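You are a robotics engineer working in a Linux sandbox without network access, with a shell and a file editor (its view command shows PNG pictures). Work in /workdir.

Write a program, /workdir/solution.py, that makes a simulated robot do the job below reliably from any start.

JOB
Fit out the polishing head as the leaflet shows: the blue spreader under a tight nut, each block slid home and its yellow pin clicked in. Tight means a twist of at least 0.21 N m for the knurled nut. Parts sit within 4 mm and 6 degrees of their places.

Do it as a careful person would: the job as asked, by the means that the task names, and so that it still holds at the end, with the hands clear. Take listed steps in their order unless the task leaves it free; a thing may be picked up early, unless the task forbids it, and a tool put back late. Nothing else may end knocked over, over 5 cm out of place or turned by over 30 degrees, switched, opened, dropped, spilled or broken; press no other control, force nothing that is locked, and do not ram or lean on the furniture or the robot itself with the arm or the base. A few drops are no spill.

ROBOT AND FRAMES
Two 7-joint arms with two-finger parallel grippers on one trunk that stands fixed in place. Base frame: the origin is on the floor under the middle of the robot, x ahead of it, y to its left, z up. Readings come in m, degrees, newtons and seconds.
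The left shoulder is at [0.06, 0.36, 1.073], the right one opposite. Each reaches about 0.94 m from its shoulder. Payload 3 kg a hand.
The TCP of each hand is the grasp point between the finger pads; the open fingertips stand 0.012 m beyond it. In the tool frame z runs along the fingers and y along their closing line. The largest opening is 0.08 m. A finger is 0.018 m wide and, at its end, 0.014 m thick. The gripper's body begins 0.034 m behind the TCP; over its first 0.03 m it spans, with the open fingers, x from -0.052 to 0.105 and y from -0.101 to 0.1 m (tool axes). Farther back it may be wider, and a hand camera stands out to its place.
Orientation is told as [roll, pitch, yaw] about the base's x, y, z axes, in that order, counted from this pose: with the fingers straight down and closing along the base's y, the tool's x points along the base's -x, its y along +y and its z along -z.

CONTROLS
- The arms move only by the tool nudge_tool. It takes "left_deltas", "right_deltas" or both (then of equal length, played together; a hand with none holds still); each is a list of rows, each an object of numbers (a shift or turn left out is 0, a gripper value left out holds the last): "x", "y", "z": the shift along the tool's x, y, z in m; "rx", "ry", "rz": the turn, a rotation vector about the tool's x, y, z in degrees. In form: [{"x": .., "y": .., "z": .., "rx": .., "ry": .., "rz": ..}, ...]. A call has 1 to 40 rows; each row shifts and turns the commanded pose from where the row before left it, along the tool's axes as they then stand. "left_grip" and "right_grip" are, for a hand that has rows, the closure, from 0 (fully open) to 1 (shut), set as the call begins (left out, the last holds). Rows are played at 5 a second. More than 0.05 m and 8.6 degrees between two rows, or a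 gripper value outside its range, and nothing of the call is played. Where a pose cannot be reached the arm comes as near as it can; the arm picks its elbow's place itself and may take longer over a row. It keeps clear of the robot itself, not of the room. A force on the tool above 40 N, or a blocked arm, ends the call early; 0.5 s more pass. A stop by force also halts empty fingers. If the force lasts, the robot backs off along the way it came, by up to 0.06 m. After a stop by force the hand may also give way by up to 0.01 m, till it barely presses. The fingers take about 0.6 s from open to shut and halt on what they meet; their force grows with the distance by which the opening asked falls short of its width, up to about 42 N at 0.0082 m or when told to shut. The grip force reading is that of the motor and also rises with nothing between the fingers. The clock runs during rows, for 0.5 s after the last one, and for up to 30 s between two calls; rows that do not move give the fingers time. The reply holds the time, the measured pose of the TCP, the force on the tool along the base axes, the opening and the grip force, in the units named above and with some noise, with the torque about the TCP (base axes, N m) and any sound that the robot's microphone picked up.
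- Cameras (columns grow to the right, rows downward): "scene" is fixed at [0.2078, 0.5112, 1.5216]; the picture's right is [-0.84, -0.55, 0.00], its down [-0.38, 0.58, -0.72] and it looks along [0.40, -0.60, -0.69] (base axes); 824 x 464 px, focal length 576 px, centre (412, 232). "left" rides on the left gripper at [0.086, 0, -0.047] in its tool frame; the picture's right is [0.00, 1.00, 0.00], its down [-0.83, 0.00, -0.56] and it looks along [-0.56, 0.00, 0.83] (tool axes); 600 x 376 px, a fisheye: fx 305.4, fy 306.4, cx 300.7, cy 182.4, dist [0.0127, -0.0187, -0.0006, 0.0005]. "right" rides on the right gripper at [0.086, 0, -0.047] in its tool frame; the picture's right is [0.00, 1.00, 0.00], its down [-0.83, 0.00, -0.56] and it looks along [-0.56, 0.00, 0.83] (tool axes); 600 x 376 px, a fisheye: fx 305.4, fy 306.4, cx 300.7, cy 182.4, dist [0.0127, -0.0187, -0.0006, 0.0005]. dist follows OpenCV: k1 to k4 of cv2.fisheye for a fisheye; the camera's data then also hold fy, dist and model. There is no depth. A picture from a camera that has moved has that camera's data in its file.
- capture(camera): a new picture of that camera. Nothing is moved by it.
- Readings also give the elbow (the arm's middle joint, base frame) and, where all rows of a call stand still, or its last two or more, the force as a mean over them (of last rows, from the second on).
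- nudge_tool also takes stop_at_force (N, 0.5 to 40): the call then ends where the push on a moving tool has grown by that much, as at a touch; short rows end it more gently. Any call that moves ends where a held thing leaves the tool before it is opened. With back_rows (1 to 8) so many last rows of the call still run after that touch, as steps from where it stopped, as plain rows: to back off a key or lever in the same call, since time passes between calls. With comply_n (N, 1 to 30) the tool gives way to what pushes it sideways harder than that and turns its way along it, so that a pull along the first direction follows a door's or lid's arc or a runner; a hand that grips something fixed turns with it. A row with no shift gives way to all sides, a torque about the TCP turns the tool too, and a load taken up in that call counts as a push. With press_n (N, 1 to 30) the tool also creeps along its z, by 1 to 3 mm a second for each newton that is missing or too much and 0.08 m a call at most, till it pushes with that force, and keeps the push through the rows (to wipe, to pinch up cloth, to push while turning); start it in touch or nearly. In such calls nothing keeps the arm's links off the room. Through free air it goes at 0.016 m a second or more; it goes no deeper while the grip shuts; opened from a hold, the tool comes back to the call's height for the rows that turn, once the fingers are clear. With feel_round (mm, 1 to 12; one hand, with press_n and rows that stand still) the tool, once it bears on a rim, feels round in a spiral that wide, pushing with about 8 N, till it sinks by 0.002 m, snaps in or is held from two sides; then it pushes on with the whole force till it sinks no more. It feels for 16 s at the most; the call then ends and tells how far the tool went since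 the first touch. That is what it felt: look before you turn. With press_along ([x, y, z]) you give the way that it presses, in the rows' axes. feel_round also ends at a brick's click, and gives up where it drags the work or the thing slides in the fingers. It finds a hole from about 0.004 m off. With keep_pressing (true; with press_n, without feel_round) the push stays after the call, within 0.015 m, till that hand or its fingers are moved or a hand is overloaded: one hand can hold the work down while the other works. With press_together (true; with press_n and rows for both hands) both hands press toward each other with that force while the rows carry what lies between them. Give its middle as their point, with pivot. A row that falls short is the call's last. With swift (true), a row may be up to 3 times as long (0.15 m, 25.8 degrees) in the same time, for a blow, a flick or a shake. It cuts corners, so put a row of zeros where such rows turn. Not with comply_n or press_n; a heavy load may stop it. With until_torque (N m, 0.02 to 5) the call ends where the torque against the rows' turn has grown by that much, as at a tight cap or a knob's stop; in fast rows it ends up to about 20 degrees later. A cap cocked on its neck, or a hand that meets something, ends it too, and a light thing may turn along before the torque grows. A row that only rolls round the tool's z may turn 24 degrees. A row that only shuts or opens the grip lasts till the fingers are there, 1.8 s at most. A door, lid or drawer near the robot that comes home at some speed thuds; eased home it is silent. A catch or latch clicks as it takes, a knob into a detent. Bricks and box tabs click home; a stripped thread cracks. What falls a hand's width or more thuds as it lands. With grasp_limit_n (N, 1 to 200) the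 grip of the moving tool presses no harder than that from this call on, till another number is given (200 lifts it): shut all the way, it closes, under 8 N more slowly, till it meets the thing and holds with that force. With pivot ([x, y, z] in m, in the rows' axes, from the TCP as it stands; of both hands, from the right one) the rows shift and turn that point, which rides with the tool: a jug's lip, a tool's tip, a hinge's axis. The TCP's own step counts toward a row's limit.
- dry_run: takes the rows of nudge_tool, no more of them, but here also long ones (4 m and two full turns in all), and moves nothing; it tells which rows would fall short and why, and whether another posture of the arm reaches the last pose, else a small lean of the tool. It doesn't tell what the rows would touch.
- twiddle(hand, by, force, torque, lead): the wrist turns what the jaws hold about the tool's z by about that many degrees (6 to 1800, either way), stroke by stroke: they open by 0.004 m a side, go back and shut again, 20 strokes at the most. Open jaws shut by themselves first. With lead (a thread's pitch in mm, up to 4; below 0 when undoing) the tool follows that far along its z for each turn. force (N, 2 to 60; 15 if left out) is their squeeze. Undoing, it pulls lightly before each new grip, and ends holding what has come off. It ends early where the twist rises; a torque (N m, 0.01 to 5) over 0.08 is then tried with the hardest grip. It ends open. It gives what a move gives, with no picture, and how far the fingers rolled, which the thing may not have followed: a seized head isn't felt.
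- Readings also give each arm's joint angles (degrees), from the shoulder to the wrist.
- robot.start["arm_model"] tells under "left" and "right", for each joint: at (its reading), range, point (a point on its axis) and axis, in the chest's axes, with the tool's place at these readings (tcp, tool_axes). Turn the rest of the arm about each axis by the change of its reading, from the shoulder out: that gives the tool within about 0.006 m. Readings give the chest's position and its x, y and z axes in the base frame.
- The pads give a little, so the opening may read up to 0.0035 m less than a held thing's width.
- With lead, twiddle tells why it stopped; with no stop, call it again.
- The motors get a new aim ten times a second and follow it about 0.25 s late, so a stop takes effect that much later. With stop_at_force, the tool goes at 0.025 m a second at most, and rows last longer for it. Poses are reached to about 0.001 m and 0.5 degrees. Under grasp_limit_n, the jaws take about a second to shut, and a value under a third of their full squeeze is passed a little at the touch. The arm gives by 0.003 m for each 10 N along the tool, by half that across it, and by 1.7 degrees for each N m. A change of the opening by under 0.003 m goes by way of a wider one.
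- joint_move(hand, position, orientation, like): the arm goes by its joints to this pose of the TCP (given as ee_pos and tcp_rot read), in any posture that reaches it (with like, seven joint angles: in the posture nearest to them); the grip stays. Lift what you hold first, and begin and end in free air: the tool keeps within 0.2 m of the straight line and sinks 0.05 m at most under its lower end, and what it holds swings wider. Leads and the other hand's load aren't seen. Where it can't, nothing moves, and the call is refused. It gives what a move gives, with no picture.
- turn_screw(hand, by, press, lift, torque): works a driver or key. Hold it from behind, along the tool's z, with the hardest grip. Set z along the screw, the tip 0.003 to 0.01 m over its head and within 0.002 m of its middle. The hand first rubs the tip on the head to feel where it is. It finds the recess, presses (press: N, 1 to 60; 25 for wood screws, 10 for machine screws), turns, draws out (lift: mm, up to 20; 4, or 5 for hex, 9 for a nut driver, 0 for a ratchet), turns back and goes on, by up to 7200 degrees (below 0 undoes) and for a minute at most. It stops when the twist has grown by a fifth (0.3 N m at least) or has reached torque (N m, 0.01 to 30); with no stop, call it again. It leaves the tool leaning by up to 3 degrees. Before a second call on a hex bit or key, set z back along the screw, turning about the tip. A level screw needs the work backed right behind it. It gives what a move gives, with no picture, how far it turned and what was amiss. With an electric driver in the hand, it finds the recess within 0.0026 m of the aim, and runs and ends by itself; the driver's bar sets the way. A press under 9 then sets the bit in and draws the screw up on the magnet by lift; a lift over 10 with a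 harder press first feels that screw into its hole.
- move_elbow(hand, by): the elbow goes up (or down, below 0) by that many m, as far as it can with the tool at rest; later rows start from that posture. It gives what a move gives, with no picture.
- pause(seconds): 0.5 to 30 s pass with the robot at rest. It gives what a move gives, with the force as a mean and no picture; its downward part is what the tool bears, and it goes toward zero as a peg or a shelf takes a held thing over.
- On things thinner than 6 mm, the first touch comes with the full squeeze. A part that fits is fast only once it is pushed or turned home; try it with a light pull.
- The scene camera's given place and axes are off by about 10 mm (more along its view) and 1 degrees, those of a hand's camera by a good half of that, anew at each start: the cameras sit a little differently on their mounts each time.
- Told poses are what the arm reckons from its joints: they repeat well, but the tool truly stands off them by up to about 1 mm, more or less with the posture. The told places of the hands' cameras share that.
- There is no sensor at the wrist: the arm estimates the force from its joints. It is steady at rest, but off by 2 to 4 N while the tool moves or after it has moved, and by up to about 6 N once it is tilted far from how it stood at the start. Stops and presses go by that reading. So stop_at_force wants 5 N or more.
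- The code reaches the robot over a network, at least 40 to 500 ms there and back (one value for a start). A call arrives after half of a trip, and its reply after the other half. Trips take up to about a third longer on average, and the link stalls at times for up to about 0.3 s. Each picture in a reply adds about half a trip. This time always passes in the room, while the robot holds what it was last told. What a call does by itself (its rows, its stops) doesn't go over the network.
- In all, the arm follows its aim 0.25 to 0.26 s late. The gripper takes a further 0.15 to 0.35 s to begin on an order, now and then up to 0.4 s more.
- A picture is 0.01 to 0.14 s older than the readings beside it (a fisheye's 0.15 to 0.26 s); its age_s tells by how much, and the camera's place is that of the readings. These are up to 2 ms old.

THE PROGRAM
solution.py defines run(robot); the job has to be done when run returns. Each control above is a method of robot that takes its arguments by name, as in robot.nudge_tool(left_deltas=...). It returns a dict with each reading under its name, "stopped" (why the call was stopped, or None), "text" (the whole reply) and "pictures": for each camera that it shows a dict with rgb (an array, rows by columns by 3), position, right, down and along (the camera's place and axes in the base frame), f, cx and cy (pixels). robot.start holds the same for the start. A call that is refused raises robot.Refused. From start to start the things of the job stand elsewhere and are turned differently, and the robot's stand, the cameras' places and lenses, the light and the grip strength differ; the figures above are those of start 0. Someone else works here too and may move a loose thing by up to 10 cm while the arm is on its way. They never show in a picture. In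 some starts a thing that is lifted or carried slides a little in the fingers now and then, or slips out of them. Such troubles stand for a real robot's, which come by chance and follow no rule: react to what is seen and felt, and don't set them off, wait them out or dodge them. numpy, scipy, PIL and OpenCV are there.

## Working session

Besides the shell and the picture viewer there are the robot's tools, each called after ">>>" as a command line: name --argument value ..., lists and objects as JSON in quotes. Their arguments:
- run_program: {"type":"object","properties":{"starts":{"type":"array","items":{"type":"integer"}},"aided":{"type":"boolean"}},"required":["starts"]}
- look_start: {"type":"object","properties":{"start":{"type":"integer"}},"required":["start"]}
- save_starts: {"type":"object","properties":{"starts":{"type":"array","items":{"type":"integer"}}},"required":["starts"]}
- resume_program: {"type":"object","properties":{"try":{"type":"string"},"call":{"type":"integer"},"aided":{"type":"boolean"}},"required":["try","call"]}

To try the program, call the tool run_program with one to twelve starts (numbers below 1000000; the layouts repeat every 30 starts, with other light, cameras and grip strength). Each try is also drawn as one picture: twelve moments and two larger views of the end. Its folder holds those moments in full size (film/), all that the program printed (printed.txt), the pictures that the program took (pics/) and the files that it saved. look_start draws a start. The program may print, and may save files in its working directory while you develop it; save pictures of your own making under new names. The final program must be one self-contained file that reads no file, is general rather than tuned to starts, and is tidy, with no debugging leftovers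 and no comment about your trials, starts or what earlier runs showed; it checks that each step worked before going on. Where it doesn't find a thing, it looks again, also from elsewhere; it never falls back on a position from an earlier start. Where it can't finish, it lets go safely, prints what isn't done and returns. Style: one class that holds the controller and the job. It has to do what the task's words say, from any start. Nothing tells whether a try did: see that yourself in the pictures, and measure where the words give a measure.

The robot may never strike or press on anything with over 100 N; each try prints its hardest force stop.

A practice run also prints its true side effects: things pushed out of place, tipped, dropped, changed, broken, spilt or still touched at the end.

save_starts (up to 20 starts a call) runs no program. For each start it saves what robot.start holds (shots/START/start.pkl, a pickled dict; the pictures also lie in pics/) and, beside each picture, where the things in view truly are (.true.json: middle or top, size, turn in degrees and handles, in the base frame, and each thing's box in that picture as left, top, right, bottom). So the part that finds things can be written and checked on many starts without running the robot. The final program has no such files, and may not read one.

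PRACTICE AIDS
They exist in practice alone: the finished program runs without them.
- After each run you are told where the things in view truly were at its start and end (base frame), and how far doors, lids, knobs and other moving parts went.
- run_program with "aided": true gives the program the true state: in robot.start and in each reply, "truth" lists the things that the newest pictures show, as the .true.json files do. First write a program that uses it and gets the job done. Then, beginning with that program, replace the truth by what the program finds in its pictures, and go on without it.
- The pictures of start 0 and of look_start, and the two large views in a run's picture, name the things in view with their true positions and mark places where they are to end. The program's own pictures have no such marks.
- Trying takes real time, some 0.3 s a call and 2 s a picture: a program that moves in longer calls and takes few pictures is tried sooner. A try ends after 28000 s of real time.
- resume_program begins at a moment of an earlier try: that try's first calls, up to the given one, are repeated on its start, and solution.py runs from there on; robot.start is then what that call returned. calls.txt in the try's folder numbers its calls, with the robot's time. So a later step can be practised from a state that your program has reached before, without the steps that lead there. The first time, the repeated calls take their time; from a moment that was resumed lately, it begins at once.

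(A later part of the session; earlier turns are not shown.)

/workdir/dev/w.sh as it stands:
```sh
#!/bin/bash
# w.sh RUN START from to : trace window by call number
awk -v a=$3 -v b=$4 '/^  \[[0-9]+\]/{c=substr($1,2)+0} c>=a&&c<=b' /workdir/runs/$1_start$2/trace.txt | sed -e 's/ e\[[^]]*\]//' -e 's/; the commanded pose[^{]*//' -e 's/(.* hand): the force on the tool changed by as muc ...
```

```bash
cd /workdir/dev; grep -n "fit_nut" ../runs/019_start201/trace.txt | cut -c1-250; ./w.sh 019 201 120 300 200 | grep -v "grip: 0.5\|pause\|pic#" | awk 'NR<135' | cut -c1-175
```

```text
126:> fit_nut <nut@[0.6942 0.0339 0.7193] y0 t0 right lean0 off[0.    0.    0.016] turnNone way0 sw0.000 w0.03 cost6 yaws 30>185 seat [ 0.7946 -0.1253  0.7772] t0.0 final=True>
290:! fit_nut: RuntimeError('the nut did not come tight')
  [120] r {13 until_torque: 0.3} t257.5 [0.7951 -0.1257 0.7949] [0.2 -0.3 -57.8] F[4.8 0.9 -0.4] Tz-0.17 w0.0289 q[23 62 -8 62 8 56 72]  
  [122] r {12} t263.0 [0.7931 -0.1259 0.7961] [0.1 0.2 -176.0] F[0.6 -0.1 -0.8] Tz-0.15 w0.0397 q[0 66 30 61 -32 60 -154]  
  [123] r {2 grip: 0.7} t265.2 [0.7931 -0.1252 0.7965] [0.0 0.2 -176.6] F[0.3 -0.4 -1.9] Tz-0.14 w0.0289 q[0 66 30 61 -31 60 -153]  
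  [124] r {13 until_torque: 0.3} t268.8 [0.7958 -0.1263 0.7954] [0.3 -0.3 -57.6] F[6.6 0.5 -1.6] Tz-0.16 w0.0289 q[23 62 -9 62 9 56 71]  
  [126] r {12} t274.2 [0.7919 -0.1246 0.7957] [0.1 0.1 -176.5] F[-0.3 -0.2 -0.2] Tz-0.08 w0.0397 q[1 66 29 62 -31 60 -153]  
  [127] r {2} t275.7 [0.7938 -0.1256 0.7963] [0.0 0.0 -177.1] F[-0.8 0.0 -1.4] Tz-0.15 w0.0397 q[1 66 29 61 -31 60 -153]  
  [128] r {2 grip: 0.7} t278.0 [0.7939 -0.1253 0.7965] [0.0 0.0 -177.1] F[0.2 0.5 -2.1] Tz-0.16 w0.0289 q[1 66 29 61 -31 60 -153]  
  [129] r {13 until_torque: 0.3} t281.7 [0.7952 -0.126 0.7954] [0.2 -0.1 -57.6] F[4.9 1.3 0.1] Tz-0.32 w0.0289 q[23 63 -9 62 10 56 71]  
  [131] r {12} t287.8 [0.7927 -0.125 0.7955] [-0.2 0.1 -176.1] F[-1.1 0.4 -0.6] Tz-0.16 w0.0397 q[1 66 29 61 -30 59 -154]  
  [132] r {2} t289.2 [0.7947 -0.1253 0.7963] [-0.2 0.1 -176.7] F[0.5 -0.1 -0.9] Tz-0.24 w0.0397 q[1 66 29 60 -30 60 -154]  
  [133] r {2 grip: 0.7} t291.4 [0.7952 -0.1251 0.7963] [-0.2 0.4 -176.7] F[2.5 2.0 -2.0] Tz-0.29 w0.0289 q[1 66 28 61 -30 59 -154]  
  [134] r {13 until_torque: 0.3} t295.0 [0.7947 -0.125 0.7952] [0.0 0.1 -57.8] F[-2.8 -0.4 -0.5] Tz-0.27 w0.0289 q[24 63 -10 61 10 57 71]  
  [136] r {8} t299.4 [0.7936 -0.1251 0.7953] [-0.2 0.2 93.1] F[-1.1 -0.3 -0.2] Tz-0.32 w0.0397 q[9 63 15 62 -16 57 -68]  
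  [137] r {2 grip: 1.0} t301.2 [0.7948 -0.1252 0.7957] [-0.3 0.1 92.5] F[3.6 0.9 -0.8] Tz-0.33 w0.0287 q[9 63 15 62 -16 57 -68]  
  [138] r {20 until_torque: 0.28} t306.2 [0.7949 -0.1252 0.7954] [-0.2 -0.1 32.8] F[5.0 0.5 -1.3] Tz-0.09 w0.0287 q[15 62 5 62 -6 56 -13]  
< tighten = False
  [140] r {8} t311.1 [0.7935 -0.1255 0.7967] [-0.3 0.2 -176.8] F[0.1 -0.6 -2.9] Tz-0.19 w0.0397 q[1 66 28 61 -30 59 -154]  
  [141] r {2 grip: 0.7} t313.4 [0.7934 -0.1253 0.7963] [0.0 0.2 -177.4] F[0.9 -0.1 -2.0] Tz-0.16 w0.0289 q[1 66 28 61 -30 59 -153]  
  [142] r {12 until_torque: 0.3} t317.6 [0.794 -0.1241 0.7962] [0.3 -0.1 -57.2] F[4.3 5.0 1.1] Tz-0.04 w0.0296 q[24 62 -10 62 11 56 71]  
  [144] r {8} t322.4 [0.7937 -0.1278 0.7951] [-0.2 0.3 93.2] F[0.9 -1.7 0.6] Tz-0.2 w0.0395 q[9 63 15 62 -16 57 -69]  
  [145] r {2} t323.9 [0.7947 -0.125 0.7964] [-0.2 0.2 92.6] F[0.0 -0.6 -0.3] Tz-0.18 w0.0395 q[9 63 14 62 -16 57 -68]  
  [146] r {2 grip: 1.0} t325.6 [0.795 -0.1251 0.7966] [-0.2 0.2 92.7] F[-0.3 -1.4 -0.3] Tz-0.13 w0.0293 q[9 63 14 61 -16 57 -68]  
  [147] r {20 until_torque: 0.28} t331.4 [0.7949 -0.125 0.7964] [0.0 0.0 33.1] F[0.7 -1.2 0.9] Tz0.05 w0.0293 q[15 62 5 61 -5 56 -13]  
< tighten = False
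  [149] r {8} t335.7 [0.7945 -0.1263 0.7964] [-0.1 0.0 -177.0] F[-0.3 -1.1 -0.1] Tz0.05 w0.0403 q[1 66 28 61 -30 60 -154]  
  [150] r {2 grip: 0.7} t337.5 [0.794 -0.1254 0.7964] [0.0 0.0 -177.4] F[0.2 -2.1 0.3] Tz-0.01 w0.0295 q[1 66 28 61 -30 60 -153]  
  [151] r {12 until_torque: 0.3} t340.9 [0.7943 -0.124 0.7958] [0.1 -0.2 -57.1] F[1.7 2.5 0.7] Tz0.06 w0.0295 q[24 63 -10 62 11 56 70]  
  [153] r {8} t345.8 [0.7942 -0.127 0.7955] [0.0 0.0 92.7] F[-0.2 -0.4 -0.5] Tz-0.1 w0.0405 q[9 63 15 62 -16 57 -69]  
  [154] r {2} t347.2 [0.7944 -0.1256 0.7966] [0.1 -0.1 92.4] F[0.8 -1.3 -0.8] Tz-0.16 w0.0405 q[9 63 15 62 -15 57 -68]  
  [155] r {2 grip: 1.0} t348.9 [0.7949 -0.1256 0.7964] [0.0 -0.1 92.5] F[5.2 -0.1 -0.7] Tz-0.11 w0.0293 q[9 63 15 61 -15 57 -68]  
  [156] r {20 until_torque: 0.28} t351.6 [0.7948 -0.1255 0.7963] [0.0 -0.1 72.4] F[0.9 -2.6 0.8] Tz-0.04 w0.0287 q[11 63 11 62 -12 57 -50] STOP:row 9 (right hand): the torque 
  [157] r {4} t353.4 [0.7947 -0.1255 0.7963] [0.0 -0.2 60.7] F[-0.2 -0.2 -0.6] Tz0.0 w0.0293 q[12 62 10 62 -10 56 -39]  
  [159] r {3} t356.7 [0.795 -0.1253 0.7965] [-0.1 0.0 93.2] F[0.3 -1.2 -1.3] Tz-0.17 w0.0403 q[9 63 15 61 -16 57 -69]  
  [160] r {2 grip: 1.0} t358.5 [0.7949 -0.1254 0.7964] [0.0 -0.1 92.9] F[1.5 -0.2 -0.6] Tz-0.17 w0.0293 q[9 63 15 61 -15 57 -69]  
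  [161] r {8 until_torque: 0.28} t361.5 [0.7947 -0.1256 0.7963] [0.0 -0.1 69.4] F[-0.3 -2.0 -0.3] Tz0.2 w0.0289 q[11 63 11 62 -11 57 -47]  
< tighten = False
  [163] r {6} t365.5 [0.7941 -0.1257 0.7965] [0.0 0.0 -176.9] F[1.6 -0.8 -1.2] Tz-0.14 w0.0397 q[1 66 28 61 -30 60 -154]  
  [164] r {2 grip: 0.7} t367.2 [0.7942 -0.1252 0.7966] [0.0 0.0 -177.2] F[1.6 -0.7 -0.8] Tz-0.13 w0.0293 q[1 66 28 61 -30 60 -153]  
  [165] r {13 until_torque: 0.3} t371.3 [0.7944 -0.1242 0.7954] [0.3 0.3 -57.2] F[4.1 3.4 0.4] Tz0.15 w0.0293 q[24 63 -10 62 11 56 70]  
  [167] r {8} t376.1 [0.7935 -0.1263 0.7954] [-0.3 -0.1 93.3] F[0.2 0.0 -0.6] Tz-0.18 w0.0403 q[9 63 15 62 -16 56 -69]  
  [168] r {2 grip: 1.0} t378.0 [0.7949 -0.1264 0.7958] [-0.4 -0.2 92.8] F[3.6 0.3 -1.4] Tz-0.18 w0.0293 q[9 63 14 62 -15 56 -69]  
  [169] r {20 until_torque: 0.28} t384.1 [0.794 -0.1256 0.7954] [0.2 -0.3 38.1] F[-0.9 0.8 -2.1] Tz-0.05 w0.0287 q[14 62 6 62 -6 56 -18] STOP:row 20 (right hand): the torque g
  [170] r {4} t385.9 [0.7938 -0.1254 0.7954] [0.1 -0.4 26.7] F[0.4 0.1 -0.5] Tz0.01 w0.0295 q[15 62 4 63 -4 55 -7]  
  [172] r {4} t389.5 [0.7945 -0.1259 0.7969] [-0.3 -0.3 93.1] F[1.0 -1.2 -1.2] Tz-0.21 w0.0405 q[9 63 15 62 -15 56 -69]  
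  [173] r {2 grip: 1.0} t391.4 [0.7949 -0.126 0.7967] [-0.3 -0.4 92.9] F[3.9 -0.5 -0.7] Tz-0.2 w0.0291 q[9 63 15 62 -15 57 -69]  
  [174] r {8 until_torque: 0.28} t394.4 [0.7945 -0.126 0.7967] [0.0 -0.3 69.5] F[3.0 0.6 -1.0] Tz0.17 w0.0287 q[11 62 11 62 -11 56 -47]  
< tighten = False
  [176] r {6} t398.4 [0.7944 -0.1258 0.797] [-0.2 0.2 -176.9] F[0.0 -1.1 0.6] Tz-0.29 w0.0395 q[1 66 28 61 -30 59 -154]  
  [177] r {2 grip: 0.7} t400.4 [0.7945 -0.1252 0.7954] [-0.1 0.2 -176.9] F[-0.4 -0.3 -0.6] Tz-0.23 w0.0293 q[1 66 28 61 -30 59 -154]  
  [178] r {13 until_torque: 0.3} t404.9 [0.7944 -0.1246 0.7951] [0.2 0.0 -57.3] F[3.4 2.5 -2.3] Tz0.02 w0.0293 q[24 63 -10 62 11 56 70]  
  [180] r {8} t410.2 [0.7936 -0.1264 0.7954] [-0.1 -0.2 92.8] F[0.4 -1.0 -1.3] Tz-0.01 w0.0403 q[9 63 14 62 -15 57 -69]  
  [181] r {2 grip: 1.0} t411.9 [0.7949 -0.1264 0.7957] [-0.2 -0.3 92.4] F[4.4 0.0 -0.1] Tz0.09 w0.0293 q[9 63 14 62 -15 57 -69]  
  [182] r {20 until_torque: 0.28} t417.7 [0.794 -0.1256 0.7956] [0.0 -0.5 33.2] F[0.8 -1.9 1.2] Tz-0.05 w0.0291 q[15 62 5 63 -5 55 -13]  
< tighten = False
  [184] r {8} t422.3 [0.7946 -0.1266 0.7954] [-0.2 0.2 -176.9] F[0.6 -1.9 -0.9] Tz0.06 w0.0401 q[1 66 28 61 -30 59 -154]  
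  [185] r {2 grip: 0.7} t424.0 [0.7943 -0.1252 0.7959] [-0.3 0.3 -177.3] F[3.7 0.7 -1.2] Tz0.04 w0.0293 q[1 66 28 61 -29 59 -153]  
  [186] r {13 until_torque: 0.3} t428.0 [0.7946 -0.1251 0.7955] [0.2 0.0 -57.3] F[1.7 1.8 0.1] Tz0.13 w0.0293 q[24 63 -10 62 11 56 70]  
  [188] r {8} t432.4 [0.7949 -0.1253 0.7963] [-0.1 0.0 93.2] F[-0.2 -1.5 -1.4] Tz-0.21 w0.0403 q[9 63 14 61 -15 57 -69]  
  [189] r {2 grip: 1.0} t434.2 [0.7951 -0.1251 0.7966] [-0.1 -0.1 92.8] F[0.2 -2.1 0.7] Tz-0.1 w0.0291 q[9 63 14 61 -15 57 -69]  
  [190] r {20 until_torque: 0.28} t440.3 [0.7949 -0.1252 0.7963] [0.0 -0.5 38.2] F[1.7 0.3 -0.8] Tz-0.11 w0.0287 q[14 62 6 62 -6 56 -18] STOP:row 20 (right hand): the torque g
  [191] r {4} t442.1 [0.7949 -0.1252 0.7963] [0.0 -0.5 27.0] F[-0.5 -1.9 -0.9] Tz0.11 w0.0293 q[15 62 4 62 -4 55 -8]  
  [193] r {4} t445.8 [0.7937 -0.1258 0.796] [-0.1 -0.2 93.2] F[0.6 0.3 -0.4] Tz-0.19 w0.0403 q[9 63 14 62 -15 57 -69]  
  [194] r {2 grip: 1.0} t447.6 [0.7948 -0.1259 0.7962] [-0.2 -0.3 92.8] F[3.5 0.1 -0.2] Tz-0.07 w0.0291 q[9 63 14 62 -15 57 -69]  
  [195] r {8 until_torque: 0.28} t450.5 [0.7945 -0.126 0.7962] [-0.2 -0.5 69.3] F[-0.8 -1.3 0.4] Tz0.12 w0.0287 q[11 62 11 62 -11 56 -47]  
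< tighten = False
  [197] r {6} t454.3 [0.7944 -0.1258 0.7965] [-0.2 0.4 -176.9] F[0.4 0.1 -1.3] Tz-0.17 w0.0395 q[1 66 28 61 -30 59 -154]  
  [198] r {2 grip: 0.7} t456.1 [0.7942 -0.125 0.7967] [-0.1 0.4 -177.2] F[2.0 -0.8 -1.6] Tz-0.05 w0.0291 q[1 66 28 61 -30 59 -153]  
  [199] r {13 until_torque: 0.3} t458.4 [0.7951 -0.1254 0.7964] [-0.3 0.1 123.5] F[3.1 0.2 -0.8] Tz0.08 w0.0293 q[6 64 19 61 -20 57 -98] STOP:row 5 (right hand): the torque gr
  [201] r {3} t461.8 [0.7945 -0.1254 0.7967] [-0.3 -0.1 92.5] F[-0.2 -0.1 -2.7] Tz-0.08 w0.0401 q[9 63 14 62 -15 57 -69]  
  [202] r {2 grip: 1.0} t463.8 [0.7949 -0.1258 0.7965] [-0.3 -0.1 93.0] F[-2.0 -0.8 0.1] Tz0.0 w0.0291 q[9 63 14 62 -15 57 -69]  
  [203] r {20 until_torque: 0.28} t467.3 [0.7948 -0.1254 0.7964] [0.0 -0.3 68.0] F[-2.0 -0.4 0.7] Tz0.01 w0.0287 q[12 62 10 62 -10 56 -46] STOP:row 10 (right hand): the torque
  [204] r {4} t469.1 [0.7947 -0.1254 0.7964] [0.0 -0.4 56.5] F[-0.2 -1.2 -1.4] Tz0.12 w0.0293 q[13 62 8 62 -8 56 -35]  
  [206] r {3} t472.7 [0.7938 -0.1251 0.7964] [-0.1 -0.2 93.0] F[0.6 -0.2 -0.4] Tz-0.19 w0.0403 q[9 63 14 62 -15 57 -69]  
  [207] r {2 grip: 1.0} t474.4 [0.7948 -0.1254 0.7959] [-0.1 -0.2 92.7] F[4.9 0.7 -0.2] Tz-0.05 w0.0291 q[9 63 14 61 -15 57 -69]  
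  [208] r {8 until_torque: 0.28} t477.8 [0.7947 -0.1253 0.7958] [0.0 -0.3 69.0] F[1.7 -1.0 -0.6] Tz0.09 w0.0287 q[11 63 10 62 -11 56 -47]  
< tighten = False
  [210] r {6} t481.8 [0.7946 -0.1269 0.7964] [-0.1 0.2 -177.1] F[-0.1 0.2 -0.5] Tz-0.16 w0.0397 q[1 66 27 61 -29 59 -154]  
  [211] r {2 grip: 0.7} t483.6 [0.7941 -0.125 0.7966] [-0.1 0.2 -177.5] F[-0.9 -0.1 0.3] Tz-0.1 w0.0291 q[2 66 27 61 -29 59 -153]  
  [212] r {12 until_torque: 0.3} t487.4 [0.7946 -0.1251 0.796] [0.2 0.1 -57.1] F[2.5 0.9 1.3] Tz0.09 w0.0293 q[24 63 -11 62 11 56 70]  
  [214] r {8} t491.8 [0.7951 -0.1255 0.7966] [-0.3 -0.1 92.9] F[0.7 -2.2 -0.8] Tz-0.21 w0.0401 q[9 63 14 62 -15 57 -69]  
  [215] r {2 grip: 1.0} t493.6 [0.7951 -0.1253 0.7965] [-0.2 -0.2 92.7] F[1.0 -0.1 -1.2] Tz-0.19 w0.0291 q[9 63 14 62 -15 57 -69]  
  [216] r {20 until_torque: 0.28} t499.9 [0.7951 -0.1251 0.7963] [0.0 -0.4 37.2] F[0.0 -2.2 0.0] Tz-0.09 w0.0287 q[14 62 5 62 -5 56 -17] STOP:row 20 (right hand): the torque g
  [217] r {4} t501.7 [0.7951 -0.1251 0.7963] [0.0 -0.4 25.5] F[-0.2 -1.0 -0.5] Tz0.05 w0.0295 q[16 62 3 62 -3 56 -6]  
  [219] r {4} t505.3 [0.7944 -0.1263 0.7969] [-0.3 -0.2 92.8] F[-0.8 -0.9 -1.4] Tz-0.11 w0.0403 q[9 63 14 62 -15 56 -69]  
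  [220] r {2 grip: 1.0} t507.2 [0.7947 -0.126 0.7966] [-0.3 -0.2 92.8] F[4.0 -0.5 -1.2] Tz-0.05 w0.0291 q[9 63 14 62 -15 56 -69]  
  [221] r {8 until_torque: 0.28} t510.6 [0.7945 -0.1255 0.7967] [-0.3 -0.4 68.8] F[4.5 -0.8 0.4] Tz0.08 w0.0287 q[11 62 10 62 -11 56 -47]  
< tighten = False
  [223] r {6} t514.4 [0.7949 -0.1262 0.7958] [-0.2 0.4 -177.0] F[-0.9 -1.8 0.2] Tz-0.03 w0.0395 q[1 66 28 61 -29 59 -154]  
  [224] r {2 grip: 0.7} t516.2 [0.7947 -0.1252 0.7956] [-0.2 0.3 -177.4] F[0.0 -1.0 2.7] Tz0.02 w0.0291 q[1 66 28 61 -29 59 -153]  
  [225] r {12 until_torque: 0.3} t521.1 [0.795 -0.1253 0.7953] [0.2 0.0 -56.7] F[1.3 0.2 -0.7] Tz0.04 w0.0291 q[24 63 -10 62 11 56 70] STOP:row 12 (right hand): the torque gre
  [227] r {8} t525.3 [0.7939 -0.1247 0.7964] [-0.2 0.0 93.4] F[-0.2 0.0 0.4] Tz-0.04 w0.0401 q[9 63 14 62 -15 57 -69]  
  [228] r {2 grip: 1.0} t527.1 [0.7947 -0.1251 0.7967] [-0.3 -0.1 93.0] F[4.7 0.8 1.4] Tz-0.04 w0.0289 q[9 63 14 62 -15 57 -69]  
  [229] r {20 until_torque: 0.28} t533.1 [0.7945 -0.1253 0.7967] [0.0 -0.2 36.0] F[1.4 -0.6 -1.2] Tz-0.13 w0.0287 q[15 62 5 62 -5 56 -16] STOP:row 20 (right hand): the torque 
  [230] r {4} t535.0 [0.7943 -0.1253 0.7967] [0.0 -0.3 24.2] F[0.6 0.7 -0.1] Tz0.11 w0.0295 q[16 62 3 62 -3 56 -5]  
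  [232] r {4} t538.6 [0.7951 -0.1252 0.796] [-0.1 0.1 93.2] F[-1.0 -1.9 -2.9] Tz-0.42 w0.0403 q[9 63 14 61 -15 57 -69]  
  [233] r {2 grip: 1.0} t540.4 [0.7951 -0.1253 0.7965] [-0.1 0.1 93.0] F[-0.7 -1.0 -1.6] Tz-0.29 w0.0289 q[9 63 14 61 -15 57 -69]  
  [234] r {8 until_torque: 0.28} t542.9 [0.795 -0.1254 0.7964] [0.0 -0.2 68.9] F[-0.5 -0.1 -0.6] Tz-0.01 w0.0287 q[11 63 10 62 -11 57 -47]  
< tighten = False
  [236] r {6} t546.8 [0.7945 -0.1259 0.7964] [0.2 0.3 -176.5] F[0.5 0.3 -0.8] Tz-0.12 w0.0395 q[2 66 28 61 -30 59 -154]  
  [237] r {2 grip: 0.7} t548.6 [0.7942 -0.1253 0.7959] [-0.1 -0.1 -176.9] F[-0.7 0.1 -1.5] Tz-0.1 w0.0291 q[2 66 28 60 -29 60 -154]  
  [238] r {13 until_torque: 0.3} t552.5 [0.7941 -0.1258 0.7954] [0.1 -0.4 27.7] F[0.2 0.5 -1.5] Tz-0.07 w0.0295 q[16 62 3 62 -3 55 -9] STOP:row 9 (right hand): the torque grew
  [240] r {4} t556.2 [0.7947 -0.1249 0.7968] [-0.3 -0.2 93.0] F[0.6 -1.6 0.3] Tz-0.31 w0.0403 q[9 63 14 62 -15 57 -69]  
  [241] r {2 grip: 1.0} t558.1 [0.7948 -0.1253 0.7964] [-0.2 -0.2 92.6] F[-0.4 -0.5 -0.2] Tz-0.17 w0.0289 q[9 63 14 62 -15 57 -69]  
  [242] r {20 until_torque: 0.28} t561.2 [0.7948 -0.1256 0.7963] [0.0 -0.4 65.2] F[-1.1 -1.0 0.6] Tz-0.13 w0.0287 q[12 62 10 62 -10 56 -44] STOP:row 11 (right hand): the torqu
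  [243] r {4} t563.1 [0.7949 -0.1253 0.7962] [0.0 -0.5 53.7] F[-0.2 0.7 -1.1] Tz0.08 w0.0295 q[13 62 8 62 -8 56 -33]  
  [245] r {3} t566.6 [0.7941 -0.1256 0.7966] [-0.1 -0.2 92.9] F[-0.1 0.4 -0.9] Tz-0.16 w0.0403 q[9 63 14 62 -15 57 -69]  
  [246] r {2 grip: 1.0} t568.5 [0.795 -0.126 0.7964] [-0.1 -0.3 92.7] F[3.4 0.6 -0.3] Tz-0.18 w0.0289 q[9 63 14 62 -15 57 -69]  
  [247] r {8 until_torque: 0.28} t571.4 [0.7947 -0.1259 0.7963] [0.0 -0.3 68.5] F[-0.9 0.1 -1.1] Tz-0.07 w0.0287 q[11 62 10 62 -10 56 -47]  
< tighten = False
  [249] r {6} t575.3 [0.7943 -0.1264 0.7963] [-0.2 0.1 -177.0] F[-1.0 -1.4 -2.1] Tz-0.04 w0.0395 q[1 66 28 61 -29 59 -154]  
  [250] r {2 grip: 0.7} t577.3 [0.7938 -0.1252 0.7964] [-0.2 0.1 -177.4] F[1.9 0.4 0.4] Tz0.08 w0.0291 q[1 66 27 61 -29 59 -153]  
! fit_nut: RuntimeError('the nut did not come tight')
Trouble: the nut did not come tight
> recover <nut@[0.6942 0.0339 0.7193] y0 t0 right lean0 off[0.    0.    0.016] turnNone way0 sw0.000 w0.03 cost6 yaws 30>185 seat [ 0.7946 -0.1253  0.7772] t0.0 final=True>
  [252] r {6} t581.2 [0.7939 -0.1261 0.8583] [-0.2 0.1 -177.3] F[-0.3 0.1 0.5] Tz-0.22 w0.037 q[0 60 29 63 -28 63 -154]  
  [253] r {25 grip: 0.0} t587.3 [0.7663 -0.1341 0.9304] [0.1 4.8 17.8] F[0.4 -1.0 -0.9] Tz-0.22 w0.08 q[16 47 3 67 -3 70 1]  
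> examine nut [ 0.7942 -0.1258  0.7912]
  [256] r {25 grip: 0.0} t595.9 [0.7973 -0.1252 0.9184] [0.2 5.1 -162.4] F[-0.3 -0.6 0.1] Tz-0.11 w0.08 q[-2 53 31 69 -28 61 -167]  
  [259] r {19 grip: 0.0} t603.0 [0.7864 -0.161 0.9128] [-0.2 -10.1 77.6] F[0.2 -1.5 0.5] Tz-0.12 w0.08 q[1 45 17 78 -3 54 -63]  
  [262] r {19 grip: 0.0} t610.1 [0.7673 -0.102 0.9129] [0.1 -9.9 -42.6] F[1.9 -2.6 -0.4] Tz-0.19 w0.08 q[32 45 -14 78 2 54 64]  
    locate <nut@[ 0.7946 -0.1254  0.7772] y0.0 t0 s0.87>
> secure <nut@[ 0.7946 -0.1254  0.7772] y0 t0 right lean0 off[0.    0.    0.016] turnNone way0 sw0.000 w0.03 cost4 yaws 20>160 seat [ 0.7946 -0.1253  0.7772] t0.0 final=True>
  [265] r {32 grip: 0.475} t625.3 [0.7945 -0.1251 0.8228] [0.1 -0.1 160.0] F[0.9 -1.8 -1.7] Tz-0.1 w0.042 q[3 62 24 62 -24 61 -132]  
  [268] r {6 stop_at_force: 10.0} t629.9 [0.7948 -0.1255 0.7961] [0.1 -0.1 160.0] F[0.9 -1.1 -0.1] Tz-0.09 w0.042 q[4 65 23 60 -25 59 -132]  
  [269] r {2 grasp_limit_n: 12.0 grip: 1.0} t632.1 [0.7949 -0.1251 0.7963] [0.0 -0.1 160.0] F[1.8 -0.7 -1.1] Tz-0.08 w0.0291 q[4 65 23 60 -25 59 -132]  
  [270] r {2 grasp_limit_n: 200.0 grip: 1.0} t633.9 [0.7949 -0.1251 0.7963] [0.0 -0.1 159.7] F[3.1 -0.4 -0.5] Tz-0.08 w0.0287 q[4 65 23 60 -25 59 -132]  
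  [271] r {11 until_torque: 0.3} t635.2 [0.7953 -0.1253 0.7962] [0.0 -0.2 150.4] F[-0.7 0.3 -0.7] Tz-0.03 w0.0293 q[5 65 22 60 -23 59 -124] STOP:row 2 (right hand): the torque
  [273] r {4} t638.5 [0.7939 -0.1258 0.7957] [0.0 -0.1 92.3] F[0.2 -0.5 -1.9] Tz-0.02 w0.0401 q[10 63 13 62 -14 57 -69]  
  [274] r {2 grip: 1.0} t640.6 [0.795 -0.1254 0.7967] [0.0 -0.1 92.8] F[5.0 0.4 -1.3] Tz-0.01 w0.0289 q[10 63 13 61 -14 57 -70]  
  [275] r {20 until_torque: 0.28} t646.6 [0.7942 -0.1255 0.7966] [0.0 0.0 36.2] F[0.3 1.2 -0.8] Tz0.16 w0.0287 q[15 62 4 62 -4 56 -17] STOP:row 20 (right hand): the torque gre
  [276] r {4} t648.5 [0.7942 -0.1254 0.7965] [0.0 -0.1 24.2] F[1.6 -1.1 -1.2] Tz0.08 w0.0295 q[17 62 2 62 -2 56 -6]  
  [278] r {4} t652.1 [0.7951 -0.1263 0.7964] [0.1 0.0 92.8] F[-1.8 -1.2 -2.3] Tz-0.07 w0.0403 q[10 63 13 61 -14 57 -70]  
  [279] r {2 grip: 1.0} t653.9 [0.795 -0.1261 0.7963] [0.1 -0.1 92.7] F[-1.0 -0.4 -2.2] Tz-0.02 w0.0289 q[10 63 13 61 -14 57 -69]  
  [280] r {8 until_torque: 0.28} t656.9 [0.7946 -0.1263 0.7962] [0.0 -0.2 68.6] F[-3.1 -1.5 0.4] Tz-0.07 w0.0287 q[12 62 9 62 -10 56 -47]  
```

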